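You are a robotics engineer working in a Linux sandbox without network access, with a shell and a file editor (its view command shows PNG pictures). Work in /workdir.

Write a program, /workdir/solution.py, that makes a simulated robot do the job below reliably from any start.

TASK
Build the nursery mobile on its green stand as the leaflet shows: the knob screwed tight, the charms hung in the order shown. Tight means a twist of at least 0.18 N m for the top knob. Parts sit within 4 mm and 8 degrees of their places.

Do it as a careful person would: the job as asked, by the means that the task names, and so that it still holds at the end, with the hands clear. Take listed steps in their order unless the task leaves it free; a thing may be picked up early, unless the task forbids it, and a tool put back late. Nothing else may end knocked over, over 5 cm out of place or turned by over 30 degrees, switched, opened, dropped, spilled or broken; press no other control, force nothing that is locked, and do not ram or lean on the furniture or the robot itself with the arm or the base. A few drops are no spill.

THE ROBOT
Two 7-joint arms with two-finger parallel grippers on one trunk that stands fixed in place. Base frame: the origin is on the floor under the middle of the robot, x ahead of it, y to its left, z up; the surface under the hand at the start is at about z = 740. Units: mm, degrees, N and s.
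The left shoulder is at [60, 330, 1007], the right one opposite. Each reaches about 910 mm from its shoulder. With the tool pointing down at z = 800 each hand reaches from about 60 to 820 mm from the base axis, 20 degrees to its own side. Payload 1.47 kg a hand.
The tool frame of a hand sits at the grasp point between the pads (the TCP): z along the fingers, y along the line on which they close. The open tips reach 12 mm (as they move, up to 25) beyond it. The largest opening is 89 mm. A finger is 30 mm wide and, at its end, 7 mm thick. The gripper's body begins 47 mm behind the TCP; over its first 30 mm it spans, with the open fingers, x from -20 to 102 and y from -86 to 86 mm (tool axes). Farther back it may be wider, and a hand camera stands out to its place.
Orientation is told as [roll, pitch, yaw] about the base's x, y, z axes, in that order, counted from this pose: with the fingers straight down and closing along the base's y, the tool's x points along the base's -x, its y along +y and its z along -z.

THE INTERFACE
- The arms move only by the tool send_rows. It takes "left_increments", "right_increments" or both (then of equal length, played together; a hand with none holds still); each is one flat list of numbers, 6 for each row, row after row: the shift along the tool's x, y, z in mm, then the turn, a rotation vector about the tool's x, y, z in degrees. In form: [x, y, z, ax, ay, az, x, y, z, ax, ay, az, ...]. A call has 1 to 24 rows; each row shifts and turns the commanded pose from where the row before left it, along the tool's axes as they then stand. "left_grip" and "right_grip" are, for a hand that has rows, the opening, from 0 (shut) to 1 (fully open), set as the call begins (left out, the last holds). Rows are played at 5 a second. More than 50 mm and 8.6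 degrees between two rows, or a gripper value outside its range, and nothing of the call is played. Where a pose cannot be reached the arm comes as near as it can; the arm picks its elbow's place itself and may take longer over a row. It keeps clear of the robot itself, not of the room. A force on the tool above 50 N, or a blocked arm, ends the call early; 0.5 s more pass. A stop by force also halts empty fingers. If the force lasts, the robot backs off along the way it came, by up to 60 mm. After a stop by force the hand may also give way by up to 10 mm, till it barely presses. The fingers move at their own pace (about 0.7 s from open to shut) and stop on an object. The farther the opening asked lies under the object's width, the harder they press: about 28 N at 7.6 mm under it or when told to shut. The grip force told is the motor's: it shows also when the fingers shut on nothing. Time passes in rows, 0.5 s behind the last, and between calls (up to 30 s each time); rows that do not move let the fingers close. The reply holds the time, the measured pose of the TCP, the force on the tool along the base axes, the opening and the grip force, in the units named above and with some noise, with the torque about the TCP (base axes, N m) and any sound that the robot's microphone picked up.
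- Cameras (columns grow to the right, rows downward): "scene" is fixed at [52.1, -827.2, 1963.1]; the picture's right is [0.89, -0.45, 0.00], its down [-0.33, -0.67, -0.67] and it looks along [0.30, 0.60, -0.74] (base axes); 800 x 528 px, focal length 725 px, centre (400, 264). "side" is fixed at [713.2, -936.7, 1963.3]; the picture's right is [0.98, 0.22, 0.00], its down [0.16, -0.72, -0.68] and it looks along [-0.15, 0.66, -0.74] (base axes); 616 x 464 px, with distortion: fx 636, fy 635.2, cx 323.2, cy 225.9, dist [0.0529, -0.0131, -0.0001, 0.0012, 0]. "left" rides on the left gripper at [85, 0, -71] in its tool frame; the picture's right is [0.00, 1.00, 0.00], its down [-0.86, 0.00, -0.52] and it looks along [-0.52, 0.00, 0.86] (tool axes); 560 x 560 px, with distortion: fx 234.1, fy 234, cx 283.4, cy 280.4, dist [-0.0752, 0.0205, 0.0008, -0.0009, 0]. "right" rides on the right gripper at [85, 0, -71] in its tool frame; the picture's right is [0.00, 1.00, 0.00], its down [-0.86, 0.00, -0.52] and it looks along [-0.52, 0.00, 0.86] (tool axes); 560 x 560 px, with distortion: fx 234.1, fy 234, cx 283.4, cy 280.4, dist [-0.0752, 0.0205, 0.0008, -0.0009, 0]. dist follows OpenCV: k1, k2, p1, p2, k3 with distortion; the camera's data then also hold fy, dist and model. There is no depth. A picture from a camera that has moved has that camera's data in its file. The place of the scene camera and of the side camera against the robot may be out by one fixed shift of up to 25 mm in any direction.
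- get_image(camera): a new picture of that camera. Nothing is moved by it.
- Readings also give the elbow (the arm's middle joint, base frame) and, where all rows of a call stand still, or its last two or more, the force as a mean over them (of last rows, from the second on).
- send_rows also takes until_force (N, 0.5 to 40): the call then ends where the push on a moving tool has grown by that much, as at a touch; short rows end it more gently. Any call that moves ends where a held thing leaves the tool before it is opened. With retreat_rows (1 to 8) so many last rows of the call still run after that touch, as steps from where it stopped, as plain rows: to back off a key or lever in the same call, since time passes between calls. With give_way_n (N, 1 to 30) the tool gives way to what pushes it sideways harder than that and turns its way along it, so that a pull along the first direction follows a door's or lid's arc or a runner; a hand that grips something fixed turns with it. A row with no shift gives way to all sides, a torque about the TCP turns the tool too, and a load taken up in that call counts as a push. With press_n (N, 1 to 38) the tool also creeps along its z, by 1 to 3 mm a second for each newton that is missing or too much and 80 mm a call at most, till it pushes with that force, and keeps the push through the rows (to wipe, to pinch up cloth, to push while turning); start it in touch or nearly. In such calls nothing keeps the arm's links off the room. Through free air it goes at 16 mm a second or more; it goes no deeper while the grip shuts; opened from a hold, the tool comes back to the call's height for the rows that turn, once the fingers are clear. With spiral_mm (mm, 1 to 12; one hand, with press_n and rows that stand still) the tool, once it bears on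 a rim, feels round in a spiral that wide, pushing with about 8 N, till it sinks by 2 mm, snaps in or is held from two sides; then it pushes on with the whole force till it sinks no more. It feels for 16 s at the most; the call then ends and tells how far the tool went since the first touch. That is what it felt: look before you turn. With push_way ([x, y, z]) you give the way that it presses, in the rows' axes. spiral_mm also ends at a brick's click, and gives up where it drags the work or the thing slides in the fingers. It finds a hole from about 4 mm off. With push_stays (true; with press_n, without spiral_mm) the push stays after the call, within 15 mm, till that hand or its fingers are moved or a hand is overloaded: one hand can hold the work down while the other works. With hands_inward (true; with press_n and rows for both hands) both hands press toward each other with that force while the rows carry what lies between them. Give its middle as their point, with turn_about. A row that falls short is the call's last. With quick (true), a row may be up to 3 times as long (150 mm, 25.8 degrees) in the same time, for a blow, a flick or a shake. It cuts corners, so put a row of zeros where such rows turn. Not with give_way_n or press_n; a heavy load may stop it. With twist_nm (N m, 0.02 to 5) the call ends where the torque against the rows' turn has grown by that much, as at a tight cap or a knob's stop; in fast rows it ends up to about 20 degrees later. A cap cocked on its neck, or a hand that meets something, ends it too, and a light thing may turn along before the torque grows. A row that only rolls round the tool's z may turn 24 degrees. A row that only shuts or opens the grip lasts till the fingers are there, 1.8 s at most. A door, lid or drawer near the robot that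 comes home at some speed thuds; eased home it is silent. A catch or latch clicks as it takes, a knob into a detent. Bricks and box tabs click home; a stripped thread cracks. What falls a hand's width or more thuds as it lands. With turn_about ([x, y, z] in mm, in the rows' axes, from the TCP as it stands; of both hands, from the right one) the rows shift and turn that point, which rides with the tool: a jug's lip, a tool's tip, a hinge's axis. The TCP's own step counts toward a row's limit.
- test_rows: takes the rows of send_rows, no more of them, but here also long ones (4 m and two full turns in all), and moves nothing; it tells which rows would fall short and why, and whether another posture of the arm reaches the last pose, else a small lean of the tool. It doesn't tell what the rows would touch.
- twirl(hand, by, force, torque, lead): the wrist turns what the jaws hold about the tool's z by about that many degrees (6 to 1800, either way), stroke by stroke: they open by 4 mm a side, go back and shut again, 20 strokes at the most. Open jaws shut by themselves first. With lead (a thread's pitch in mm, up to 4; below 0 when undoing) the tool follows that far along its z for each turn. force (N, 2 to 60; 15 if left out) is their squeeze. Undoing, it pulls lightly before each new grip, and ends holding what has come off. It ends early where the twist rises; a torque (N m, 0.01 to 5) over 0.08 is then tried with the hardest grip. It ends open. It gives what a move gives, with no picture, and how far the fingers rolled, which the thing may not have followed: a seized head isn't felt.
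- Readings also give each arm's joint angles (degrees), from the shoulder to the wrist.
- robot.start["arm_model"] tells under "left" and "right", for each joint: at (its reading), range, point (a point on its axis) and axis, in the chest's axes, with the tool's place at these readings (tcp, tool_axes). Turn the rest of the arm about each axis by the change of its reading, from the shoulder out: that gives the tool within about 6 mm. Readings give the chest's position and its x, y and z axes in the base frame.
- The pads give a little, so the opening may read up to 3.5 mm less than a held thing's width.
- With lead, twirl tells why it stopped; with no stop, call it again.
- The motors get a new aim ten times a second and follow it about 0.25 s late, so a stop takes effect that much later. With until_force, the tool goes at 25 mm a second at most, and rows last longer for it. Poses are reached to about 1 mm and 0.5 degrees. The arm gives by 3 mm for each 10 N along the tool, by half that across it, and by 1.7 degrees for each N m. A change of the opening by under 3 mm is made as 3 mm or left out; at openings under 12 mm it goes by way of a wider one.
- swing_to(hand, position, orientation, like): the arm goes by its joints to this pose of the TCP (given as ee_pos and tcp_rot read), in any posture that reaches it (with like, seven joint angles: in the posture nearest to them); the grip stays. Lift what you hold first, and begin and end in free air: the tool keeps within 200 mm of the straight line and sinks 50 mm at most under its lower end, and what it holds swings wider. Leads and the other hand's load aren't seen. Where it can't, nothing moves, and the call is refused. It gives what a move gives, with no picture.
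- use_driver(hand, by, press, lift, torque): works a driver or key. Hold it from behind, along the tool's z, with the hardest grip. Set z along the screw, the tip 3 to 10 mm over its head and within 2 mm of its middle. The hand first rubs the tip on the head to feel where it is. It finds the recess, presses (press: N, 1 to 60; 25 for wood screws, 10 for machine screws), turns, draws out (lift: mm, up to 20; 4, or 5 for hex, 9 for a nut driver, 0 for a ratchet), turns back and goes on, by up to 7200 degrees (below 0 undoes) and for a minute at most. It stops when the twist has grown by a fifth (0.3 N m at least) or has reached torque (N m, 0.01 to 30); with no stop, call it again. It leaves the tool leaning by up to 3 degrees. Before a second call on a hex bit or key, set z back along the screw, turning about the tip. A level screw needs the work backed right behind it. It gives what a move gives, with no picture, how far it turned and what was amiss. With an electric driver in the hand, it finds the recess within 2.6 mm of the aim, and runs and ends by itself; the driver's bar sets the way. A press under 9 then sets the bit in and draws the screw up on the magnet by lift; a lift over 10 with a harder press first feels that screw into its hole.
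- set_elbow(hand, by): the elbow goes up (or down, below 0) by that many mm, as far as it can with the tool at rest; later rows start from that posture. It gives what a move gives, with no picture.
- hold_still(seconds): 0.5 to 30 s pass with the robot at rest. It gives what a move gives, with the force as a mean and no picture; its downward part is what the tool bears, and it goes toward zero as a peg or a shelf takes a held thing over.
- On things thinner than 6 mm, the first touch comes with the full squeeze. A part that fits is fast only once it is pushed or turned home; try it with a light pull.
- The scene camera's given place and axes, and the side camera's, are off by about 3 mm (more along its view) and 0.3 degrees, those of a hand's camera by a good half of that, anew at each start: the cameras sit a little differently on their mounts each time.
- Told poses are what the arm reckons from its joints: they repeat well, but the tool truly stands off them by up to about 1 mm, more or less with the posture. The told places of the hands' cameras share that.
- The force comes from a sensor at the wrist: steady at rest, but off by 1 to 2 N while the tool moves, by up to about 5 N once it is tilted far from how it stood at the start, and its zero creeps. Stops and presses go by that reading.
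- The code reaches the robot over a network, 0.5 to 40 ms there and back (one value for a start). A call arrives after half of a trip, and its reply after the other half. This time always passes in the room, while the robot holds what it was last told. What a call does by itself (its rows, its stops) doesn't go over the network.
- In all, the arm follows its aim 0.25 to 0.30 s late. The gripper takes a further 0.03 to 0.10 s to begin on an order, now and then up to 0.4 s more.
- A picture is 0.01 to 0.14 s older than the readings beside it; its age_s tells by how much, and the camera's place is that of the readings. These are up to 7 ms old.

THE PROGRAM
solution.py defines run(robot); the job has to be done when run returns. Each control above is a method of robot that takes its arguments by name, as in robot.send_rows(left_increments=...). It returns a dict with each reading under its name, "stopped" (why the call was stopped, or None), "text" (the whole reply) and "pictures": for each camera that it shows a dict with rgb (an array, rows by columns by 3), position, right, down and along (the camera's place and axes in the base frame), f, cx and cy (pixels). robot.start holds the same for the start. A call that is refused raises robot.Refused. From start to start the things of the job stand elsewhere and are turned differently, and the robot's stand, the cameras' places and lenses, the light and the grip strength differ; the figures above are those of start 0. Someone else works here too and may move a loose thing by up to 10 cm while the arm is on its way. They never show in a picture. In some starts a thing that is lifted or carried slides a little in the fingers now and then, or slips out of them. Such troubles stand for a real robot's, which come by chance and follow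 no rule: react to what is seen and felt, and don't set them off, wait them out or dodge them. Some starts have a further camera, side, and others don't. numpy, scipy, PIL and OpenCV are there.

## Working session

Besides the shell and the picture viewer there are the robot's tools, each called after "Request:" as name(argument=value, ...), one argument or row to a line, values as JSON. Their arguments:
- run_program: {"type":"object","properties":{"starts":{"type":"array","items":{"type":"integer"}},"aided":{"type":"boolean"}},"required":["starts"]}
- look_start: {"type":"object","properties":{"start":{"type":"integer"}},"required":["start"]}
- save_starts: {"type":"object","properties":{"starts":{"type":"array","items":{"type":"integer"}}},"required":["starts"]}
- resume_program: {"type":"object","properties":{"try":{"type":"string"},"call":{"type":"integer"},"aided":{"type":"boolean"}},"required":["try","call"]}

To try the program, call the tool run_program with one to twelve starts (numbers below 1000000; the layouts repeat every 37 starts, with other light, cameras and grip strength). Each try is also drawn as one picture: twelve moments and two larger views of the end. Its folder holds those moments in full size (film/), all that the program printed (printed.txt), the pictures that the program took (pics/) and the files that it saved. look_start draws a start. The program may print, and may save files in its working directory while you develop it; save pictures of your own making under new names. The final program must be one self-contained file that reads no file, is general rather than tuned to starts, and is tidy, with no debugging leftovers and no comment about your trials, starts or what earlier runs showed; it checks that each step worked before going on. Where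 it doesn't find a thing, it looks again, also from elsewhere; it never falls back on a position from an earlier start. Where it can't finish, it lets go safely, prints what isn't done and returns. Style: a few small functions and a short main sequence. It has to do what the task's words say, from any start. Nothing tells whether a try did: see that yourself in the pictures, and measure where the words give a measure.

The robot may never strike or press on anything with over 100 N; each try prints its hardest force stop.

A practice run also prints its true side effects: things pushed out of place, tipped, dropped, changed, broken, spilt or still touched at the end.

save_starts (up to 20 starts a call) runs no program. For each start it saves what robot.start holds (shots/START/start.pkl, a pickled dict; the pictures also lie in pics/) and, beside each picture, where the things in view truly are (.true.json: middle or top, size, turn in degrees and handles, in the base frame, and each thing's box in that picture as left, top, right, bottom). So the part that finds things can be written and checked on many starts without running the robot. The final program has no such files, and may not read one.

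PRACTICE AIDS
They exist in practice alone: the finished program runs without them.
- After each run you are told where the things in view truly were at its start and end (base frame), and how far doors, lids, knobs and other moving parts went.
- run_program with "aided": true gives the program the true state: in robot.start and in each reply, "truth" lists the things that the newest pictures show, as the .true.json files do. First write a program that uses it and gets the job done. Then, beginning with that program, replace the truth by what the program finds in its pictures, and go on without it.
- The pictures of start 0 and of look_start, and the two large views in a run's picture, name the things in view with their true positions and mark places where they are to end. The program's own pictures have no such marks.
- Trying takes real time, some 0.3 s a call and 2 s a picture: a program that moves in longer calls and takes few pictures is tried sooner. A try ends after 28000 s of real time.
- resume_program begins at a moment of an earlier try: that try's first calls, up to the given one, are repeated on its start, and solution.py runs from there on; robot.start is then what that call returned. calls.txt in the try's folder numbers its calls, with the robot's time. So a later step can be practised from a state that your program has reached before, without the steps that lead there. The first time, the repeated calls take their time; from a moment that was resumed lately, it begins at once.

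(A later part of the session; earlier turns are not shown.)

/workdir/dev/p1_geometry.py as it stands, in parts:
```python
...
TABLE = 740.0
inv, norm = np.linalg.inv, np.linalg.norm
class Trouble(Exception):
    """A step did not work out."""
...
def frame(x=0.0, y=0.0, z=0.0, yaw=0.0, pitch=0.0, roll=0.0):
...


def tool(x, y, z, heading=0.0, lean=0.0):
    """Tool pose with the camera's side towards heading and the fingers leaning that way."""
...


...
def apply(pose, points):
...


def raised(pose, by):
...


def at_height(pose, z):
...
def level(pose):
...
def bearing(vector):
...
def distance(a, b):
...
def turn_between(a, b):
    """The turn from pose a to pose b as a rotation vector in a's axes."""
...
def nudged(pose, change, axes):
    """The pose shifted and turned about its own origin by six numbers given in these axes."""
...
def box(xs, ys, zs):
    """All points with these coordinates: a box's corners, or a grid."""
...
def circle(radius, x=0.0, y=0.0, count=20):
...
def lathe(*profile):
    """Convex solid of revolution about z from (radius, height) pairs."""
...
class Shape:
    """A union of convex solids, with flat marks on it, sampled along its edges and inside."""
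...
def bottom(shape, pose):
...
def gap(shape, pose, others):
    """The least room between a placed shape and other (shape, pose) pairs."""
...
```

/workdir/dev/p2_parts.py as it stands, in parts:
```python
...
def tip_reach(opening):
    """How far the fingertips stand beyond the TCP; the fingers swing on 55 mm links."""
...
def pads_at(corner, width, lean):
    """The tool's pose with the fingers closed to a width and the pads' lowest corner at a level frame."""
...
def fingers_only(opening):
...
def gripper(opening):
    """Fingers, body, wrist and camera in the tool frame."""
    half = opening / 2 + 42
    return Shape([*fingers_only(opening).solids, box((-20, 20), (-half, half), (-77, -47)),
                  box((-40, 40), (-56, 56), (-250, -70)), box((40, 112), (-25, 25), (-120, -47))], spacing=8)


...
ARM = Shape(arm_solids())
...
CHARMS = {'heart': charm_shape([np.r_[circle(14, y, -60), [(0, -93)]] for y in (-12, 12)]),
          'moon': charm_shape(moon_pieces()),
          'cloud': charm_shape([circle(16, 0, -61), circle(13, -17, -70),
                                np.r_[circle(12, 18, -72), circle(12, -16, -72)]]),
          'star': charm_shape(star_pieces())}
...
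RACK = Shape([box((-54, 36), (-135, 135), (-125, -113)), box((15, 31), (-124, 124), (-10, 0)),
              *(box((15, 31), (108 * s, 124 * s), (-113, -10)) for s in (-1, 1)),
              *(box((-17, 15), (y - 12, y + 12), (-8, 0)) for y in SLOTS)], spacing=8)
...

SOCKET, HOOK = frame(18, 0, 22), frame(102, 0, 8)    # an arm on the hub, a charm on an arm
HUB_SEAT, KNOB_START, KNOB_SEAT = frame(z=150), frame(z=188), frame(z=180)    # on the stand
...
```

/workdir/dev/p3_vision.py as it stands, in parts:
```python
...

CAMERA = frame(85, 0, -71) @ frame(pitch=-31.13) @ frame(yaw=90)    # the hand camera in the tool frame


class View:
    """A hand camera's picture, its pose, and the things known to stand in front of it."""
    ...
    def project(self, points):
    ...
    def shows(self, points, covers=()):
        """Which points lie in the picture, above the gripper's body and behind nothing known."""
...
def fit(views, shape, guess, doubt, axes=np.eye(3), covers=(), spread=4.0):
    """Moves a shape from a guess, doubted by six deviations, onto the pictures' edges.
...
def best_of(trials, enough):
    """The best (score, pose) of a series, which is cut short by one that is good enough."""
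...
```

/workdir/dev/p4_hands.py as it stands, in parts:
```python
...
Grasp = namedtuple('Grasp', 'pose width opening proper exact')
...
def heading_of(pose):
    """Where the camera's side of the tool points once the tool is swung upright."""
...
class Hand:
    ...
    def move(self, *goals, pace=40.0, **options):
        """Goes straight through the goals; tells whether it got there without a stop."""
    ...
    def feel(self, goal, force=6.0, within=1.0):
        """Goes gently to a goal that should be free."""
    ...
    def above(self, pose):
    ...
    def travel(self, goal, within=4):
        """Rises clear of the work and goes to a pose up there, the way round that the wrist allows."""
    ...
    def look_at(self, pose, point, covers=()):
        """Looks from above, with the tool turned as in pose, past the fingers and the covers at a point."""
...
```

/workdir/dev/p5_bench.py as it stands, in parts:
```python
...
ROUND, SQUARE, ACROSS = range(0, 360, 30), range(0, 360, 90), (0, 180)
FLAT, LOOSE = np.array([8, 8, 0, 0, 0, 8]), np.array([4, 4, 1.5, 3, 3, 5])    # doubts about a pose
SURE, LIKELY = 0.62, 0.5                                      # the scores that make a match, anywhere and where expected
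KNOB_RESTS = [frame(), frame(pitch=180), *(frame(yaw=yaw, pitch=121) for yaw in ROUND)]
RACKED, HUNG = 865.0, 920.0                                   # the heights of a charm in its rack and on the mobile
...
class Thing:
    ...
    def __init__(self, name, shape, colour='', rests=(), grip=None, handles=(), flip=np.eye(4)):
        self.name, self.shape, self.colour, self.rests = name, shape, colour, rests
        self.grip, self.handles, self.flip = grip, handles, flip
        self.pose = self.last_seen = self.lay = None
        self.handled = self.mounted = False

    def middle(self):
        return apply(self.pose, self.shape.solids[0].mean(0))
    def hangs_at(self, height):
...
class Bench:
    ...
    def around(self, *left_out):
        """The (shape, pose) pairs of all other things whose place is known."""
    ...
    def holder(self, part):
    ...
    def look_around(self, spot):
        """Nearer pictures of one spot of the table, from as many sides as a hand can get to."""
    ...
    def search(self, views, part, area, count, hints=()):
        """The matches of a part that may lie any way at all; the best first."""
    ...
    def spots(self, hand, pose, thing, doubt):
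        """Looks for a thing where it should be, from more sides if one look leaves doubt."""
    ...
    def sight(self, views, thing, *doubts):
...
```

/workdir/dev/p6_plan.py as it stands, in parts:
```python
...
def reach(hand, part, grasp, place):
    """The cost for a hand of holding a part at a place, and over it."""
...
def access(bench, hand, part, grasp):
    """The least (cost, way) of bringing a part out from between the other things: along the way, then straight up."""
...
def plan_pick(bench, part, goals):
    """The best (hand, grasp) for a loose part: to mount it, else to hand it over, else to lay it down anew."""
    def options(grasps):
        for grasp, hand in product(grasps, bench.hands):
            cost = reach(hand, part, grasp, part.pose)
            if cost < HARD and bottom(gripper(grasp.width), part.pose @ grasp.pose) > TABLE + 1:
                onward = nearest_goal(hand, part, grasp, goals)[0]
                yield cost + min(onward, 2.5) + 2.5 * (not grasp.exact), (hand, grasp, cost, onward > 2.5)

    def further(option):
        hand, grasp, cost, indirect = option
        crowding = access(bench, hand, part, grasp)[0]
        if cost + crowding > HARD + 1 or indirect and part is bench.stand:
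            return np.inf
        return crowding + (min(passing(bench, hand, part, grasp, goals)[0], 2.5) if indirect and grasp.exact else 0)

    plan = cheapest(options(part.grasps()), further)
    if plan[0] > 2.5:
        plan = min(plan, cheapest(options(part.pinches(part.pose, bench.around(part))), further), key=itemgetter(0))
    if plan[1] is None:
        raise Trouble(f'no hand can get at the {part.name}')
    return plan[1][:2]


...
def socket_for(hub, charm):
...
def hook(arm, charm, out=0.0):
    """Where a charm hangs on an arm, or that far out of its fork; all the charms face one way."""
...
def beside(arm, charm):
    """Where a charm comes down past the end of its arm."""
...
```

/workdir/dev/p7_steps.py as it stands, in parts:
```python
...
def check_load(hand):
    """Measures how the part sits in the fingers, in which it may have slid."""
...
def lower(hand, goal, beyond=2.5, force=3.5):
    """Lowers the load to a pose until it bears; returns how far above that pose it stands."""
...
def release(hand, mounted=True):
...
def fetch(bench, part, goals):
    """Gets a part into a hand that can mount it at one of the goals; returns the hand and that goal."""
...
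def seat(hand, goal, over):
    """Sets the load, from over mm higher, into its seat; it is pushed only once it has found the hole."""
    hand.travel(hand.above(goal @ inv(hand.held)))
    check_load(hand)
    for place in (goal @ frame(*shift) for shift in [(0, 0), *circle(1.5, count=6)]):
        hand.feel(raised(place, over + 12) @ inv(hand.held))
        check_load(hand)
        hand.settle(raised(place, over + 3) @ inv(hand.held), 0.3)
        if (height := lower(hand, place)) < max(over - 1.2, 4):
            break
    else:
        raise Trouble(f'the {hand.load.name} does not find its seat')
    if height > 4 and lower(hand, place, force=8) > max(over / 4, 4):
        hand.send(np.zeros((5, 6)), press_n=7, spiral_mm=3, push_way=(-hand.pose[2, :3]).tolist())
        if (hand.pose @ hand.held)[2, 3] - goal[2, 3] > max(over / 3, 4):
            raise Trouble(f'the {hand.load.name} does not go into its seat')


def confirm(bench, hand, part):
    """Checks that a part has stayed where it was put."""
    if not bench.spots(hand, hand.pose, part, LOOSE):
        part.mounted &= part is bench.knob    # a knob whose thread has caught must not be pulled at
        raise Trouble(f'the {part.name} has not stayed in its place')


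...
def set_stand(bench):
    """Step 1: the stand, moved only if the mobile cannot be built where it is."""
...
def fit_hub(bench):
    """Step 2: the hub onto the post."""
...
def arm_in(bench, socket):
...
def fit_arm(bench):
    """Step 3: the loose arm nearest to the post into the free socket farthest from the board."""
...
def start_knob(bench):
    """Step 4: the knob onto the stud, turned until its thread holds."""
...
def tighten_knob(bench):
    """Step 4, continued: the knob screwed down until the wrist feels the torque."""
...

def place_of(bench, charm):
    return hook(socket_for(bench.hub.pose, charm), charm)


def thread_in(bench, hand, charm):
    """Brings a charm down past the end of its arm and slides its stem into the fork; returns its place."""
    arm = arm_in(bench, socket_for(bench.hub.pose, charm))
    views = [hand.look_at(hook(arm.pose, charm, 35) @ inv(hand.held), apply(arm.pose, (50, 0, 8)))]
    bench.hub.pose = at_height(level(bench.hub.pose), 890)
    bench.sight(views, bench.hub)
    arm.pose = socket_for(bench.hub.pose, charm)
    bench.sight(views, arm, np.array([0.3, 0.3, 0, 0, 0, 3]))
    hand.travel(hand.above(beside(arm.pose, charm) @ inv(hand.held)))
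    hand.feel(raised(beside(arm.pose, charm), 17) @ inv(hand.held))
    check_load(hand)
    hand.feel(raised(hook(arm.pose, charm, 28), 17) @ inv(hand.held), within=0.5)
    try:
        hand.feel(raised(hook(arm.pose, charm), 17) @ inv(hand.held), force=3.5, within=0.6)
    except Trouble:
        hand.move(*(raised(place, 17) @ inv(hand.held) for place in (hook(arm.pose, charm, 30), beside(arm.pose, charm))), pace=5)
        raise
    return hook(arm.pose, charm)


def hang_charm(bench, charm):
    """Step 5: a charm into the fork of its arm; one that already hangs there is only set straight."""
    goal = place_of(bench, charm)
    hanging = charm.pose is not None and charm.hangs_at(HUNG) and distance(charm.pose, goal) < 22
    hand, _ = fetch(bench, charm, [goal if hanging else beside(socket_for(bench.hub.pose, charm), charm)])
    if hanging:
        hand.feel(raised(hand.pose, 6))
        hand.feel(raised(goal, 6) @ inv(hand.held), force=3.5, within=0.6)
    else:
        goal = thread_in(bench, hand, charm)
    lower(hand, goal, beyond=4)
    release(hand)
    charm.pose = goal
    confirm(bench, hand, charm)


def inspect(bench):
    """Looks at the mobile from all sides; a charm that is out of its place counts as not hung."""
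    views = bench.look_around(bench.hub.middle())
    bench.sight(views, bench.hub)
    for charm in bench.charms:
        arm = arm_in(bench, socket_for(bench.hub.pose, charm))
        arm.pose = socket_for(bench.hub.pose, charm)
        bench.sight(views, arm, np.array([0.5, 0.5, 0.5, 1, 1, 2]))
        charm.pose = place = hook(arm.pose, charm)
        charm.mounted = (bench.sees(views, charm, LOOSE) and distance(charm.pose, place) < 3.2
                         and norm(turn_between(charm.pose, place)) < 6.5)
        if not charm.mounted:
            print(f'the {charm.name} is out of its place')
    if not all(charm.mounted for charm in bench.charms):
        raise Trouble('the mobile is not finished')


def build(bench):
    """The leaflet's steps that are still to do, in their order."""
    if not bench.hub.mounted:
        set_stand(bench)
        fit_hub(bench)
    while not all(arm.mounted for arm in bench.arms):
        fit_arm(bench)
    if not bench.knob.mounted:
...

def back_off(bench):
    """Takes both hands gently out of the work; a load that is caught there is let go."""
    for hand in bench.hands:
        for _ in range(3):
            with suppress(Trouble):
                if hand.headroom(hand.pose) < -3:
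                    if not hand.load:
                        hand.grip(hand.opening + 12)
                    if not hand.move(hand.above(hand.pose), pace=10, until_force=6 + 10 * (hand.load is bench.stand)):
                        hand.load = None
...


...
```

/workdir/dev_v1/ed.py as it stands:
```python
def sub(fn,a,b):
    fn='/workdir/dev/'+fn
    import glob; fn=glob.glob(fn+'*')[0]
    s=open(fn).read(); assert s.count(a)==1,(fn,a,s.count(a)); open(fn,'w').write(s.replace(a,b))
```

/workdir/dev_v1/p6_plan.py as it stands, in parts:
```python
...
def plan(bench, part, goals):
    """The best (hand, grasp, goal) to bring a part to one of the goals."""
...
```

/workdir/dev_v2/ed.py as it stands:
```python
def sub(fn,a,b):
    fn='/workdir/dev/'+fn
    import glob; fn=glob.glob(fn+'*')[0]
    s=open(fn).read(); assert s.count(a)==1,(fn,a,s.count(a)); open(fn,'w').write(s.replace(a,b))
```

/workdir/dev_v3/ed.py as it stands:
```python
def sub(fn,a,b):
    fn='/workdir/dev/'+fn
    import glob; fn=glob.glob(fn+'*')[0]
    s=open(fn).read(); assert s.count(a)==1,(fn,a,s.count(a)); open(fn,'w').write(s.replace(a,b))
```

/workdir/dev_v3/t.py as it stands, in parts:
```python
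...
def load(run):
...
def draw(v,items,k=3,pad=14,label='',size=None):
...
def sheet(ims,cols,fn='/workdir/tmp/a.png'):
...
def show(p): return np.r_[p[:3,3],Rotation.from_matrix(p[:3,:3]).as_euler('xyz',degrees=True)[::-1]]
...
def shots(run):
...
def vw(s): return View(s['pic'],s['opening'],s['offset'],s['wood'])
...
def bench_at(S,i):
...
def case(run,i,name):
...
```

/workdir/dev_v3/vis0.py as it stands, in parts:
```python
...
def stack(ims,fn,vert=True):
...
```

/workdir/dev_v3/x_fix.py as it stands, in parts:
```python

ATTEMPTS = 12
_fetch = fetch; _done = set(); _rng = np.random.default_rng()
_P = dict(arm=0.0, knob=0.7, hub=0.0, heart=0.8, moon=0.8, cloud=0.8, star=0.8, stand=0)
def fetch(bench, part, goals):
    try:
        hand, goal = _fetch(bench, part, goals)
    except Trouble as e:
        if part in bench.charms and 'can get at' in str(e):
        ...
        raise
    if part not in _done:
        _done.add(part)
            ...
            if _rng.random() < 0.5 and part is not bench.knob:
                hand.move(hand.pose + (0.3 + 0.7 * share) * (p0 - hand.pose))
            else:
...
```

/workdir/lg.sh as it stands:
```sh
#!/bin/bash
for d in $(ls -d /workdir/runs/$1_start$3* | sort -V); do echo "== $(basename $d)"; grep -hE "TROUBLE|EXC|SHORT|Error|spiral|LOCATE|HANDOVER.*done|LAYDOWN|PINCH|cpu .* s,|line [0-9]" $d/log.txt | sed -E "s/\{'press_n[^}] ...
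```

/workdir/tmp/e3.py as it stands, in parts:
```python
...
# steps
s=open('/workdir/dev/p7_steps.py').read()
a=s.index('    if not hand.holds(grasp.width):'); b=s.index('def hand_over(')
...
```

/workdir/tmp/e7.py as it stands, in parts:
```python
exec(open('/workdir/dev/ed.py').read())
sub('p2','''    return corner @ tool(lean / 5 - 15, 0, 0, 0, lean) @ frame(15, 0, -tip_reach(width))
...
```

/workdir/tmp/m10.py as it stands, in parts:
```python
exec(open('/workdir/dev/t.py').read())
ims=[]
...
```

```bash
cd /workdir && cat > tmp/m11.py <<'E'
exec(open('/workdir/dev/t.py').read())
S=shots('024_start0')[-4:]; M=pickle.load(open('runs/024_start0/meas.pkl','rb'))
ims=[]
for k,(s,(pose,op)) in enumerate(zip(S,M)):
    v=vw(s); a=np.arange(-130,130,0.8); z=np.arange(-290,40,0.8)
    P=box(a,[0],z) if k<2 else box([0],a,z)
    q=v.project(apply(pose,P)).reshape(len(a),len(z),2).transpose(1,0,2).astype(np.float32)
    im=cv2.remap(s['pic']['rgb'],np.ascontiguousarray(q),None,cv2.INTER_CUBIC)
    im=(255*(im/255.)**0.7).astype(np.uint8)
    for x in range(-120,121,20): cv2.line(im,(int((x+130)/.8),0),(int((x+130)/.8),6),(255,0,0)); cv2.putText(im,str(x),(int((x+130)/.8)-10,16),0,.28,(255,0,0))
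    for y in range(-280,41,20): cv2.putText(im,str(y),(0,int((y+290)/.8)+3),0,.3,(255,0,0))
    for so in gripper(round(op)).solids:
        cv2.polylines(im,[cv2.convexHull((np.c_[so[:,0 if k<2 else 1]+130,so[:,2]+290]/.8).astype(np.int32))],True,(0,255,0))
    ims.append(im); print(apply(inv(pose),v.eye[:3,3]))
sheet(ims,4)
E
python3 tmp/m11.py
```

```text
[   1.96 -302.25  -96.64]
[  -2.58 -302.41  -96.22]
[302.28   2.28 -97.17]
[302.18   1.76 -97.17]
```

View /workdir/tmp/a.png

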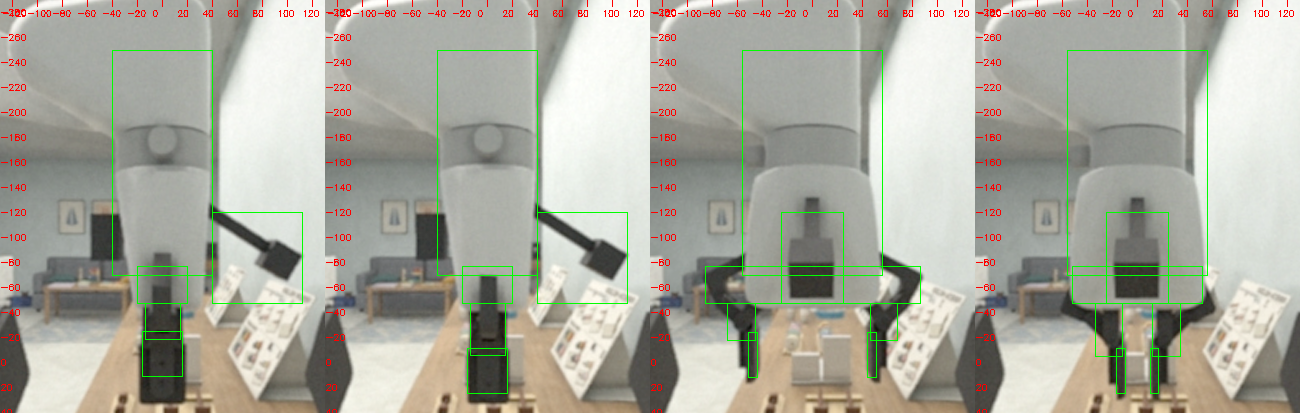

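```bash
cd /workdir && cat > tmp/e8.py <<'E'
exec(open('/workdir/dev/ed.py').read())
sub('p2','''    """Fingers, body, wrist and camera in the tool frame."""
    half = opening / 2 + 42
    return Shape([*fingers_only(opening).solids, box((-20, 20), (-half, half), (-77, -47)),
                  box((-40, 40), (-56, 56), (-250, -70)), box((40, 112), (-25, 25), (-120, -47))], spacing=8)
''','''    """Fingers, their links, body, plug, wrist, and the camera on its strut, in the tool frame."""
    tip, half = tip_reach(opening), opening / 2
    link = (half + 2, -47), (half + 22, tip - 38), (57 + 0.7 * half, tip - 62 - 0.3 * half), (50, -90)
    return Shape([*fingers_only(opening).solids,
                  *(np.array([(x, s * y, z) for x in (-8, 8) for y, z in link]) for s in (-1, 1)),
                  np.r_[box((-21, 21), (-53, 53), [-47]), box((-38, 38), (-54, 54), [-150])],
                  box((-58, -30), (-18, 18), (-120, -80)), lathe((48, -250), (44, -150)),
                  np.r_[box([35], (-7, 7), (-132, -116)), box([88], (-7, 7), (-98, -82))],
                  apply(CAMERA, box((-17, 17), (-16, 16), (-28, 0)))], spacing=8)
''')
sub('p3','''CAMERA = frame(85, 0, -71) @ frame(pitch=-31.13) @ frame(yaw=90)    # the hand camera in the tool frame


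''','')
sub('p2','''SOCKET, HOOK =''','''CAMERA = frame(85, 0, -71) @ frame(pitch=-31.13) @ frame(yaw=90)    # the hand camera in the tool frame
SOCKET, HOOK =''')
E
python3 tmp/e8.py; python3 tmp/m11.py >/dev/null; python3 tmp/m9.py; python3 - <<'E'
exec(open('/workdir/dev/t.py').read())
g=gripper(40); print(len(g.edges),len(g.skin),[len(p) for p in g.planes]); print(len(RACK.edges),len(RACK.skin),[len(c.skin) for c in CHARMS.values()])
E
```

```text
023_start69 in rack [ -33.  169. -111.    2.    0. -114.] stand [545. -38. 740.   1.] part [ 695. -145.  754.]
   -7 reach 0.2 right w47 head 129 lean 33 access 2.0 [(7, 'cloud'), (7, 'rack')]
   -6 reach 0.2 right w11 head 69 lean 33 access 7.7 [(6, 'arm'), (7, 'hub')]
   -6 reach 2.1 left w11 head 69 lean 33 access 10.5 [(6, 'arm'), (7, 'hub')]
   -6 reach 2.9 right w47 head 159 lean 33 access 3.1 [(6, 'cloud'), (6, 'rack')]
   without mobile: right 49 False 20
018_start40 in rack [   1. -108. -106. -150.   86.  -52.] stand [ 513. -163.  740.   -5.] part [ 612. -430.  759.]
   1 reach 0.6 right w49 head -8 lean 55 access inf [(-1, 'star'), (4, 'rack')]
   11 reach 0.2 right w49 head -8 lean 40 access inf [(-11, 'rack'), (-1, 'star')]
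   16 reach 0.3 right w49 head -68 lean 40 access inf [(-16, 'rack'), (2, 'star')]
   18 reach 0.7 right w49 head -68 lean 55 access inf [(-18, 'arm'), (-7, 'hub')]
   without mobile: none
018_start41 in rack [   4.  289. -116. -152.   81.   83.] stand [609.  40. 740.  16.] part [541.  -7. 749.]
   -8 reach 0.9 right w39 head 119 lean 55 access 9.8 [(8, 'stand'), (14, 'rack')]
   -4 reach 0.1 right w50 head 59 lean 20 access 1.8 [(4, 'hub'), (5, 'arm')]
   -4 reach 0.2 right w48 head -91 lean 28 access 1.6 [(4, 'arm'), (7, 'rack')]
   -3 reach 0.3 right w39 head 119 lean 40 access 8.9 [(3, 'arm'), (7, 'stand')]
   without mobile: right 3 True 0
017_start46 in rack [  47.  109. -108.  129.   87.   77.] stand [622.  59. 740.  21.] part [ 625. -137.  757.]
   5 reach 0.6 right w49 head 15 lean 55 access inf [(-5, 'star'), (-2, 'cloud')]
   5 reach 0.7 left w49 head 15 lean 55 access inf [(-5, 'star'), (-2, 'cloud')]
   8 reach 0.2 right w49 head 15 lean 40 access inf [(-8, 'rack'), (-2, 'cloud')]
   8 reach 1.1 left w49 head 15 lean 40 access inf [(-8, 'rack'), (-2, 'cloud')]
   without mobile: none
1092 364 [6, 6, 6, 6, 6, 6, 6, 6, 50, 6, 6]
500 250 [306, 284, 313, 275]
```

View /workdir/tmp/a.png

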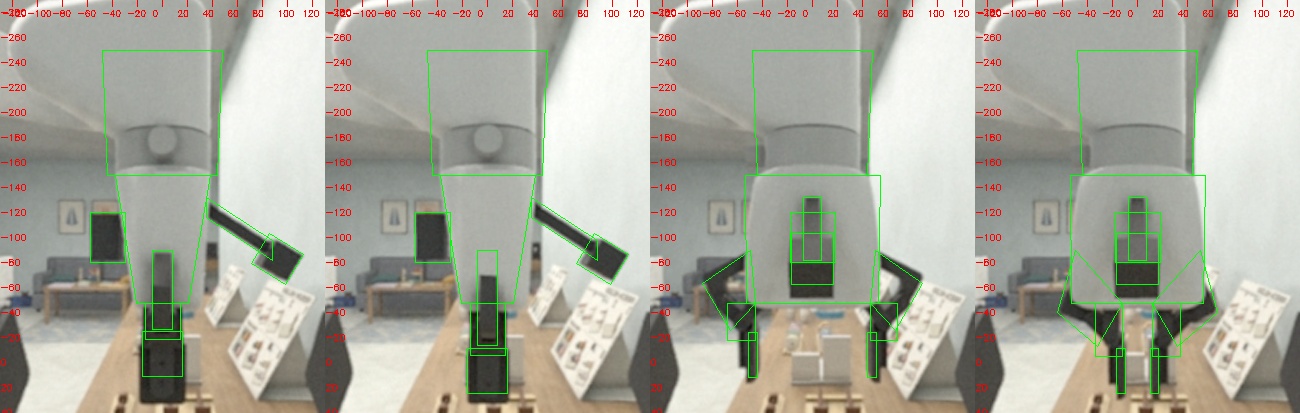

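```bash
cd /workdir && cat > tmp/m12.py <<'E'
exec(open('/workdir/dev/t.py').read())
rng=np.random.default_rng(0)
def pinch(self,pose,others,handle,heading,roll,lean,shift):
    solid,axis,headings=handle
    points=apply(pose,solid)
    middle = frame(*points.mean(0), bearing(pose[:3, axis]) + heading, 0, roll)
    across = apply(inv(middle), points)[:, 1]
    width = round(np.ptp(across))
    if width > 66: return
    place = pads_at(middle @ frame(lean / 7.5+shift, across.min() + width / 2, -7), width, lean)
    room = min(min(bottom(fingers, place) - TABLE, gap(fingers, place, others)) for fingers in (fingers_only(width), fingers_only(width + 15)))
    place = raised(place, max(0, 2.5 - room))
    if room > -4 and gap(gripper(width + 4), place, [(self.shape, pose)]) > 0:
        return Grasp(inv(pose) @ place, width, width + 15, False, False)
for run,i,name in (('018_start40',66,'heart'),('017_start46',104,'heart')):
    S,b,part=case(run,i,name); t0=time.time()
    rows=[]; others=b.around(part)
    for k in range(3000):
        hi=rng.integers(3); H=part.handles[hi]
        args=(rng.choice(H.headings)+rng.uniform(-15,15),rng.uniform(-35,35),rng.uniform(-32,68),rng.uniform(-6,6))
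        g=pinch(part,part.pose,others,H,*args)
        if g is None: continue
        p=part.pose@g.pose
        c,h=min(((reach(h,part,g,part.pose),h) for h in b.hands),key=itemgetter(0))
        if c<6 and bottom(gripper(g.width),p)>TABLE+1:
            gs=sorted((round(gap(gripper(g.opening),raised(p,10),[(t.shape,t.pose)])),t.name) for t in b.things if t.pose is not None and t is not part)
            rows.append((-gs[0][0],c,k,h,g,hi,np.round(args),gs[:2]))
    print(run,len(rows),time.time()-t0)
    for r in sorted(rows,key=lambda r:r[:3])[:7]: print('  ',r[0],'%.1f'%r[1],r[3].side,r[4].width,r[5],r[6],'head %.0f'%heading_of(part.pose@r[4].pose),r[7],'%.1f'%access(b,r[3],part,r[4])[0])
E
python3 tmp/m12.py
```

```text
018_start40 148 18.808046340942383
   9 0.3 right 49 2 [71. -1. 47.  2.] head -56 [(-9, 'rack'), (6, 'star')] inf
   15 0.2 right 49 2 [81. -0. 32.  1.] head -46 [(-15, 'rack'), (-4, 'star')] inf
   17 0.1 right 49 2 [115.   1.  32.  -0.] head -13 [(-17, 'rack'), (-2, 'star')] inf
   18 0.1 right 10 0 [170.   4.  -1.   6.] head 42 [(-18, 'rack'), (3, 'star')] inf
   18 0.2 right 7 0 [  5. -11. -15.  -6.] head -125 [(-18, 'rack'), (6, 'star')] inf
   18 0.5 right 10 0 [170.   6.  -5.  -0.] head 43 [(-18, 'rack'), (6, 'star')] inf
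   19 0.0 right 11 0 [192. -10.  -5.   3.] head 64 [(-19, 'rack'), (7, 'star')] inf
017_start46 99 18.55588674545288
   2 0.5 right 48 2 [326.  -0.  54.  -4.] head 11 [(-2, 'cloud'), (0, 'star')] inf
   3 0.2 right 46 2 [317.  -1.  41.  -1.] head 2 [(-3, 'cloud'), (0, 'rack')] inf
   3 0.3 right 48 2 [306.  -1.  46.  -3.] head -9 [(-3, 'cloud'), (7, 'star')] inf
   5 1.1 right 16 1 [ -0. -22. -14.   5.] head 42 [(-5, 'arm'), (-2, 'rack')] inf
   6 0.8 right 18 1 [-10.  24.   4.   3.] head 34 [(-6, 'rack'), (14, 'cloud')] inf
   6 1.0 right 16 1 [ -0. -18. -12.   4.] head 43 [(-6, 'arm'), (-3, 'rack')] inf
   6 2.5 right 17 1 [-6.  2. -4.  3.] head 38 [(-6, 'rack'), (3, 'cloud')] inf
```

```bash
cd /workdir && cat > tmp/m13.py <<'E'
exec(open('/workdir/dev/t.py').read())
best=None
for run in ('023_start71','023_start73','022_start65'):
    S=shots(run); L=[p for n,p,m in S[-1]['things'] if n=='leaflet'][0]
    for i,s in enumerate(S):
        if s['wood'] is None: continue
        eye=np.array(s['pic']['position']); v=None
        c=apply(L,(77,0,152)); d=norm(eye-c); 
        if d<420 and np.dot(s['pic']['along'],(c-eye)/d)>0.85:
            v=vw(s); sh=v.shows(apply(L,box([77],[-200,200],[60,250]))).mean()
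            if sh>0.7 and (best is None or d<best[0]): best=(d,v,L,run,i,s)
d,v,L,run,i,s=best; print(d,run,i)
t=np.linspace(1.02,-0.02,520); y=np.linspace(215,-215,860)
P=np.stack(np.broadcast_arrays(20+114*t[:,None],y[None,:],40+225*t[:,None]),-1)
q=v.project(apply(L,P.reshape(-1,3))).reshape(520,860,2).astype(np.float32)
cv2.imwrite('tmp/a.png',cv2.remap(s['pic']['rgb'],q,None,cv2.INTER_CUBIC)[...,::-1])
E
python3 tmp/m13.py
```

```text
369.07651580166385 023_start73 4
```

View /workdir/tmp/a.png

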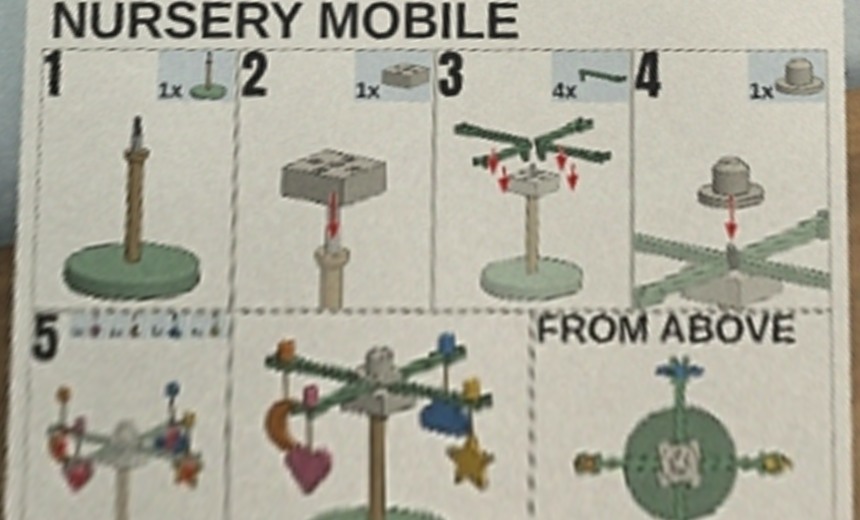

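```bash
cd /workdir && sed -n '/ c1[5-8][0-9] /p' runs/023_start67/log.txt | sed -E 's/ +/ /g; s/stopped in row/row/' | cut -c1-170 | tail -14; cat > tmp/m14.py <<'E'
exec(open('/workdir/dev/t.py').read())
import re
rows=[]
for f in sorted(glob.glob('/workdir/runs/02[1-3]_*/log.txt')):
    L=open(f).read().split('\n'); S=None
    for k,l in enumerate(L):
        m=re.search(r'load #(\d+) (heart|moon|cloud|star)',l)
        if not m: continue
        nxt=next((x for x in L[k:k+12] if 'refit' in x and m[2] in x),None)
        if not nxt: continue
        after=[float(x) for x in re.search(r' d \[(.*)\]',nxt)[1].split()]
        S=S or shots(f.split('/')[3]); s=S[int(m[1])]; v=vw(s)
        guess=v.tool@s['held']; axes=frame(yaw=heading_of(v.tool))[:3,:3]; out=[]
        for dy in (1,5):
            starts=(nudged(guess,np.array([0,0,-slide,0,pitch,0]),axes) for pitch in (0,7,-7) for slide in (0,4,8))
            sup,p=best_of((fit([v],CHARMS[m[2]],st,[3,.4,1,1,4,dy],axes,spread=6) for st in starts),.85)
            out+=[sup,show(inv(guess)@p)[3]]
        rows.append((m[2],*out,after[3],after[0],after[1]))
for name in CHARMS:
    print(name,' '.join('%.0f>%.0f'%(r[4]-r[2],r[5]) for r in rows if r[0]==name))
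a=np.array([r[1:] for r in rows]); print(len(a),np.corrcoef(a[:,3]-a[:,1],a[:,4])[0,1],a[:,4].std(),(a[:,4]-(a[:,3]-a[:,1])).std(),a[:,5:].std(0),a[:,[0,2]].mean(0))
E
python3 tmp/m14.py
```

```text
 249.7 c158 grip left w 12.1 of 12 at [662.7 310.3 788.3 10.1 0.3 179.7] exact
 256.8 c162 refit #32 hub score 0.90 [524.7 -2.1 891.3 12.5 -1.9 1.6] d [-2. -2.3 0.1 0.8 -1.9 0.7]
 258.3 c164 load #33 arm w 12.1 sup 0.86 d [1.1 0.4 5.9 0. 3.1 0.2]
 260.5 c166 load #34 arm w 12.1 sup 0.81 d [-0. -0.2 0.1 0.1 -0.1 0.1]
 265.3 c171 send_rows left {'until_force': 3.5} [581.1 9.5 944.6] F [-0.1, 0.3, -0.4] w 12.1 J [26 27 8 85 -5 66 48] row 5 (left hand): the force on the tool changed by a
 265.3 c171 lower 16.4
 267.8 c172 lower 3.3
 269.3 c173 SOUND ['heard: thud, thud']
 272.5 c177 refit #35 arm score 0.04 [545.5 3.3 915. 11.9 -2.6 0.8] d [ 2.2 0.9 -2.1 -0.7 -2.4 0.8]
 281.3 c185 refit #39 arm score 0.02 [541.7 4.2 918.5 10.8 -0.4 0.5] d [-1.4 2.6 1.4 -1.8 -0.2 0.4]
 281.3 c185 TROUBLE #39 ('the arm has not stayed in its place',) ['build', 'fit_arm', 'confirm'] last match 0.02
heart 0>-2 0>-3 0>2 0>-2 0>2 0>-4 -0>3 0>2 -0>6 0>0 0>5 -0>1 0>-2 0>1 -1>2 0>1 0>-3 0>-3 -0>-2
moon 3>7 0>2 -0>-2 0>1 0>-1 -0>7 -0>-1 -0>1 0>-2 0>-1 -0>-3 -0>-5 0>1 -0>1 1>-0 5>6 5>5 4>1 0>-1
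cloud -0>1 -0>2 -0>2 -1>1 -0>-2 2>2 -1>-2 0>-0 0>0 -0>2 -0>0 0>1 2>1 -0>-0 -0>1 -0>1 0>-2 -2>0 0>-2
star -0>-6 2>-6 -0>-8 -0>1 0>-0 0>0 0>-3 0>-0 0>-10 0>-7 0>-6 0>-1 3>-3 0>-1 0>-1 -0>-8 0>-1 6>-3 0>7
76 0.1496107607933638 3.3238456851220026 3.3753332897043937 [0.68 0.74] [0.84 0.84]
```

```bash
cd /workdir && cat > tmp/m15.py <<'E'
exec(open('/workdir/dev/t.py').read())
S=shots('023_start67'); ims=[]
for i,j in ((33,33),(33,34),(27,27),(27,28)):
    v=vw(S[i]); print(S[i]['load'],show(S[j]['held']))
    ims.append(draw(v,[(ARM,v.tool@S[j]['held'])],pad=25,size=520,label=f'{i} {j}'))
sheet(ims,4)
E
python3 tmp/m15.py; python3 tmp/m2.py | sed -E 's/ +/ /g' | grep "^02[23]" | cut -c1-12,60-
```

```text
arm [ -41.21    0.     18.52    0.42    0.3  -179.7 ]
arm [ -40.11   -0.4    12.62    0.36   -2.76 -179.49]
arm [-41.28   0.    18.36   0.08  -0.2  179.7 ]
arm [-40.67   0.18  18.12   0.04  -0.31 179.6 ]
022_start58 d | load 0.86 d [ 0.3 -0.1 0.5 0.5 -0. -0.1] ['15.6', '-0.7', 'score 0.94']
022_start58 d | load 0.86 d [ 0.3 0.1 0.3 0.4 -0.2 0. ] ['14.4', '-0.8', 'score 0.96']
022_start59 d | load 0.93 d [ 0. 0.2 -0.4 -0.3 -0.2 -0.9] ['4.4', '-0.5', 'score 0.91']
022_start59 ] d | load 0.77 d [ 0.6 -0.1 5.8 0.2 3.5 -0. ] ['6.7', '6.2', 'spiral', 'score 0.86']
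022_start60 ] d | load 0.90 d [-0.2 0.3 -0.2 -0.3 -0.1 0.2] ['5.3', '0.8', 'score 0.96']
022_start62  | load 0.90 d [ 0.3 0.2 0.1 -0.1 -0.1 0.1] ['15.4', '-1.7', 'score 0.95']
022_start64  d | load 0.82 d [ 0.3 -0.2 0.2 0.5 0. -0.2] ['15.1', '14.3', 'spiral', 'score 0.94']
022_start64  d | load 0.83 d [ 0.4 -0.2 0.3 0.3 0.1 -0.3] ['14.7', '-0.8', 'score 0.94']
022_start65 d | load 0.77 d [ 0.4 0. 0.5 0. 0.2 -0. ] ['16.4', '0.9', 'score 0.95']
023_start67  d | load 0.86 d [1.1 0.4 5.9 0. 3.1 0.2] ['16.4', '3.3', 'score 0.04']
023_start67  d | load 0.81 d [-0. -0.2 0.1 0.1 -0.1 0.1] ['16.4', '3.3', 'score 0.04']
023_start67 d | load 0.78 d [ 0.7 0. 0.2 0.2 0.1 -0. ] ['8.3', '0.4', 'score 0.95']
023_start67 d | load 0.74 d [-0.1 0.2 0.2 -0.1 0.1 -0. ] ['8.3', '0.4', 'score 0.95']
023_start70  d | load 0.86 d [ 0.1 -0.1 5.9 -0. 3.7 -0.1] ['12.5', '6.6', 'spiral', 'score 0.96']
023_start70  d | load 0.78 d [-0.1 0.2 1.5 -0.1 0.8 -0.1] ['12.5', '6.6', 'spiral', 'score 0.96']
```

View /workdir/tmp/a.png

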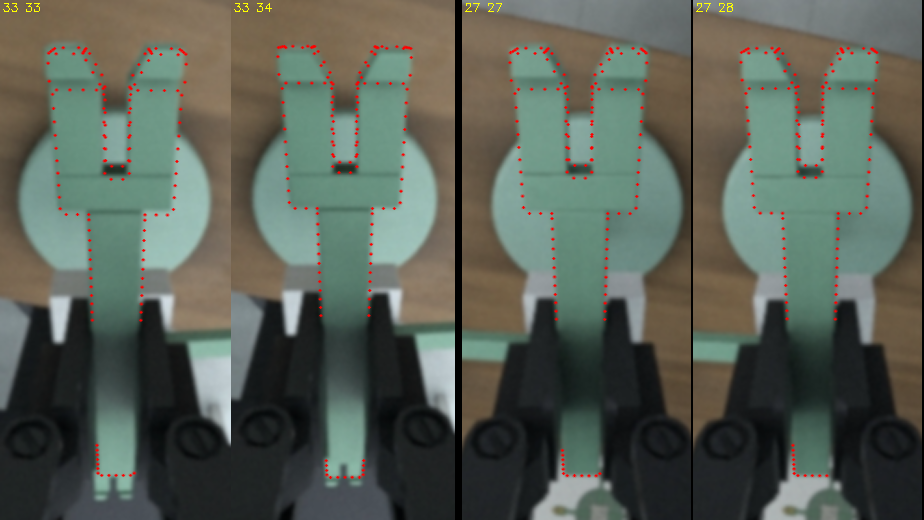

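```bash
cd /workdir && cat > tmp/e9.py <<'E'
exec(open('/workdir/dev/ed.py').read())
sub('p7','''    hand.travel(hand.above(goal @ inv(hand.held)))
    check_load(hand)
    for place in (goal @ frame(*shift) for shift in [(0, 0), *circle(1.5, count=6)]):
        hand.feel(raised(place, over + 12) @ inv(hand.held))
        check_load(hand)
''','''    aside = goal @ frame(0, 30 * (hand.load.shape is ARM), over + 14)    # no other arm lies behind it there
    hand.travel(hand.above(aside @ inv(hand.held)))
    check_load(hand)
    for place in (goal @ frame(*shift) for shift in [(0, 0), *circle(1.5, count=6)]):
        hand.feel(raised(hand.pose, min(0, aside[2, 3] - (hand.pose @ hand.held)[2, 3]) or 14))
        hand.feel(aside @ inv(hand.held))
        check_load(hand)
        hand.feel(raised(place, over + 10) @ inv(hand.held))
''')
sub('p7','''        hand.feel(raised(hand.pose, min(0, aside[2, 3] - (hand.pose @ hand.held)[2, 3]) or 14))
''','')
sub('p7','''            break
    else:
        raise Trouble(f'the {hand.load.name} does not find its seat')''','''            break
        hand.move(raised(hand.pose, 10), pace=5)
    else:
        raise Trouble(f'the {hand.load.name} does not find its seat')''')
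sub('p7','''def place_of(bench, charm):
    return hook(socket_for(bench.hub.pose, charm), charm)


def thread_in(bench, hand, charm):
    """Brings a charm down past the end of its arm and slides its stem into the fork; returns its place."""
    arm = arm_in(bench, socket_for(bench.hub.pose, charm))
    views = [hand.look_at(hook(arm.pose, charm, 35) @ inv(hand.held), apply(arm.pose, (50, 0, 8)))]
    bench.hub.pose = at_height(level(bench.hub.pose), 890)
    bench.sight(views, bench.hub)
    arm.pose = socket_for(bench.hub.pose, charm)
    bench.sight(views, arm, np.array([0.3, 0.3, 0, 0, 0, 3]))
''','''def arm_for(bench, charm):
    return arm_in(bench, socket_for(bench.hub.pose, charm))


def measure_arms(bench, views, charms):
    """Measures the hub, clamped level by the knob, and from it the arms of these charms."""
    bench.hub.pose = at_height(level(bench.hub.pose), 890)
    bench.sight(views, bench.hub)
    for charm in charms:
        arm = arm_for(bench, charm)
        arm.pose = socket_for(bench.hub.pose, charm)
        bench.sight(views, arm, np.array([0.3, 0.3, 0, 0, 0, 3]))


def hangs_true(bench, charm, angle):
    """Whether a charm, as last seen, is at its place and turned from it by less than the angle."""
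    place = hook(arm_for(bench, charm).pose, charm)
    return distance(charm.pose, place) < 3.2 and norm(turn_between(charm.pose, place)) < angle


def thread_in(bench, hand, charm):
    """Brings a charm down past the end of its arm and slides its stem into the fork."""
    arm = arm_for(bench, charm)
    measure_arms(bench, [hand.look_at(hook(arm.pose, charm, 35) @ inv(hand.held), apply(arm.pose, (50, 0, 8)))], [charm])
''')
sub('p7','''        raise
    return hook(arm.pose, charm)
''','''        raise
''')
s=open('/workdir/dev/p7_steps.py').read()
a=s.index('def hang_charm'); b=s.index('def back_off')
s=s[:a]+'''def hang_charm(bench, charm):
    """Step 5: a charm into the fork of its arm; one that already hangs there is only set straight."""
    arm = arm_for(bench, charm)
    goal = hook(arm.pose, charm)
    if charm.pose is not None and charm.hangs_at(HUNG) and distance(charm.pose, goal) < 22:
        if charm.name in ('heart', 'star') and norm(turn_between(charm.pose, goal)) > 90:    # their faces are alike
            charm.pose = charm.pose @ charm.flip
        hand, _ = fetch(bench, charm, [goal])
        hand.feel(raised(hand.pose, 6))
        hand.feel(raised(goal, 6) @ inv(hand.held), force=3.5, within=0.6)
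    else:
        hand, _ = fetch(bench, charm, [beside(arm.pose, charm)])
        thread_in(bench, hand, charm)
    lower(hand, hook(arm.pose, charm), beyond=4)
    release(hand)
    charm.pose = hook(arm.pose, charm)
    confirm(bench, hand, charm)


def hang_charms(bench):
    """Step 5 for the charms that are left: first one in hand, last those that were out of reach."""
    for charm in sorted(bench.charms, key=lambda c: (not bench.holder(c), c.shut_in)):
        for _ in range(3):
            if not charm.mounted:
                hang_charm(bench, charm)
                charm.mounted = hangs_true(bench, charm, 4.5)
        charm.mounted = True


def inspect(bench):
    """Looks at the mobile from all sides and tells if it is right; a charm out of its place counts as not hung."""
    views = bench.look_around(bench.hub.middle())
    measure_arms(bench, views, bench.charms)
    for charm in bench.charms:
        charm.mounted = False
        bench.sight(views, charm, LOOSE)
        charm.mounted = hangs_true(bench, charm, 6)
    return all(charm.mounted for charm in bench.charms)


def build(bench):
    """The leaflet's steps that are still to do, in their order."""
    if not bench.hub.mounted:
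        set_stand(bench)
        fit_hub(bench)
    while not all(arm.mounted for arm in bench.arms):
        fit_arm(bench)
    if not bench.knob.mounted:
        start_knob(bench)
    if not bench.tight:
        tighten_knob(bench)
    for _ in range(2):
        hang_charms(bench)
        if inspect(bench):
            return
    raise Trouble('a charm is out of its place')


'''+s[b:]
open('/workdir/dev/p7_steps.py','w').write(s)
sub('p5',"        self.handled = self.mounted = False\n","        self.handled = self.mounted = False\n        self.shut_in = 0    # how often no hand could get at it\n")
sub('p6',"    if plan[1] is None:\n","    if plan[1] is None:\n        part.shut_in += 1\n")
E
python3 tmp/e9.py; ./mk.sh; cat > tmp/m16.py <<'E'
exec(open('/workdir/dev/t.py').read()); exec(open('/workdir/dev/p7_steps.py').read())
import re
# final inspection offline: from the last pictures, starting at the poses then known
for f in sorted(glob.glob('/workdir/runs/02[1-3]_*')):
    L=open(f+'/log.txt').read()
    m=re.findall(r'refit #(\d+) star',L)
    if not m or 'not done' in open(f+'/printed.txt').read(): continue
    S=shots(f.split('/')[-1]); i=int(m[-1]); j=int(re.findall(r'refit #(\d+)',L.split(f'refit #{i} ')[0])[-1])+1
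    b=bench_at(S,i); views=[vw(s) for s in S[j:i+1]]
    b.look_around=lambda spot: views
    try: ok=inspect(b)
    except Trouble as e: ok=str(e)
    print(f[-2:],len(views),ok,*['%s %.1f/%.0f'%(c.name[0],distance(c.pose,hook(arm_for(b,c).pose,c)),show(inv(hook(arm_for(b,c).pose,c))@c.pose)[3]) for c in b.charms])
E
python3 tmp/m16.py
```

```text
1699 solution.py
50 4 True h 1.2/1 m 1.1/0 c 1.6/-2 s 1.3/-1
52 4 True h 0.6/0 m 1.3/-0 c 0.8/-1 s 2.1/-5
53 4 True h 0.7/-0 m 1.3/-2 c 1.0/-1 s 1.3/-1
55 4 True h 0.3/3 m 1.2/-0 c 1.4/-2 s 2.2/-0
56 4 True h 0.9/-1 m 2.7/-1 c 0.7/-2 s 0.7/-1
57 4 False h 1.1/0 m 1.4/2 c 3.2/0 s 2.3/-1
59 4 True h 1.3/1 m 2.3/0 c 0.6/-1 s 1.8/-2
60 4 True h 1.2/-0 m 2.5/1 c 1.3/-2 s 0.8/0
61 4 True h 0.6/1 m 0.7/-1 c 0.8/-3 s 1.6/-2
62 4 True h 1.0/1 m 2.0/-2 c 1.4/-2 s 1.5/-1
64 4 True h 1.1/2 m 1.1/-2 c 1.2/-2 s 2.5/-1
65 4 True h 1.0/1 m 1.0/-1 c 0.4/-2 s 1.0/0
66 4 True h 0.9/0 m 1.6/-1 c 1.8/-1 s 2.4/3
67 4 True h 1.5/2 m 0.9/0 c 1.8/-2 s 2.0/-0
68 4 True h 0.4/-0 m 1.1/1 c 1.5/-2 s 1.4/-0
70 4 True h 1.7/-0 m 1.2/5 c 1.2/-1 s 1.5/1
71 4 True h 0.5/0 m 1.4/5 c 1.6/-2 s 1.7/-1
72 4 True h 1.6/2 m 0.8/1 c 1.3/-2 s 1.5/-1
73 4 True h 1.1/1 m 0.9/-1 c 0.9/-3 s 1.4/-1
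```

```bash
cd /workdir && cat > tmp/e10.py <<'E'
exec(open('/workdir/dev/ed.py').read())
sub('p5','''FLAT, LOOSE = np.array([8, 8, 0, 0, 0, 8]), np.array([4, 4, 1.5, 3, 3, 5])    # doubts about a pose
''','''FLAT, LOOSE, HANGING = np.array([[8, 8, 0, 0, 0, 8], [4, 4, 1.5, 3, 3, 5], [4, 4, 0.3, 3, 3, 8]])    # doubts about a pose
''')
sub('p7',"def confirm(bench, hand, part):","def confirm(bench, hand, part, doubt=LOOSE):")
sub('p7',"bench.spots(hand, hand.pose, part, LOOSE)","bench.spots(hand, hand.pose, part, doubt)")
sub('p7',"    confirm(bench, hand, charm)\n","    confirm(bench, hand, charm, HANGING)\n")
sub('p7','''        charm.mounted = False
        bench.sight(views, charm, LOOSE)
''','''        charm.pose, charm.mounted = at_height(charm.pose, HUNG), False
        bench.sight(views, charm, HANGING)
''')
sub('p7',"distance(charm.pose, place) < 3.2","distance(charm.pose, place) < 3")
E
python3 tmp/e10.py; python3 tmp/m16.py | awk '{printf "%s %s %s %s %s %s | ", $1,$3,$5,$7,$9,$11}'; sed -i "s/^ATTEMPTS = 12//; s/knob=0.7/knob=0.0/; s/heart=0.8, moon=0.8, cloud=0.8, star=0.8/heart=0.6, moon=0.6, cloud=0.6, star=0.6/" dev/x_fix.py; python3 - <<'E'
s=open('/workdir/dev/x_fix.py').read()
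a=s.index('    try:'); b=s.index('    if part not in _done')
s=s[:a]+'    hand, goal = _fetch(bench, part, goals)\n'+s[b:]
s=s.replace("hand.move(hand.pose + (0.3 + 0.7 * share) * (p0 - hand.pose))","hand.move(hand.pose + max(0, 1.3 * share - 0.3) * (p0 - hand.pose))")
open('/workdir/dev/x_fix.py','w').write(s)
E
./mkx.sh fix
```

```text
50 True 1.2/1 1.1/-0 1.3/-2 0.9/-0 | 52 True 0.6/0 1.3/-1 0.3/-1 1.9/-4 | 53 True 0.6/-0 1.0/-2 0.8/-1 0.8/-0 | 55 True 0.3/3 1.2/-0 1.4/-2 1.9/0 | 56 True 0.6/-1 2.5/-1 0.7/-2 0.7/-1 | 57 True 1.0/0 1.4/2 2.8/0 1.3/-0 | 59 True 1.1/1 2.3/0 0.5/-1 1.8/-2 | 60 True 0.7/-1 2.6/1 1.2/-2 0.3/0 | 61 True 0.6/1 0.5/-1 0.4/-3 1.5/-1 | 62 True 1.0/1 2.0/-2 0.9/-1 0.5/-0 | 64 True 1.1/2 1.0/-2 1.2/-2 2.3/-0 | 65 True 1.0/1 0.6/-1 0.3/-2 1.0/0 | 66 True 0.3/1 1.1/-1 1.0/-1 1.2/4 | 67 True 1.3/2 0.3/0 1.1/-2 0.9/-0 | 68 True 0.4/-1 1.0/1 1.4/-2 0.6/1 | 70 True 1.4/-0 1.1/5 0.2/-1 1.5/1 | 71 True 0.5/0 1.4/5 1.0/-2 0.8/-0 | 72 True 1.6/2 0.6/1 1.0/-2 1.0/-1 | 73 True 1.1/1 0.9/-1 0.9/-3 1.4/-1 | 
```

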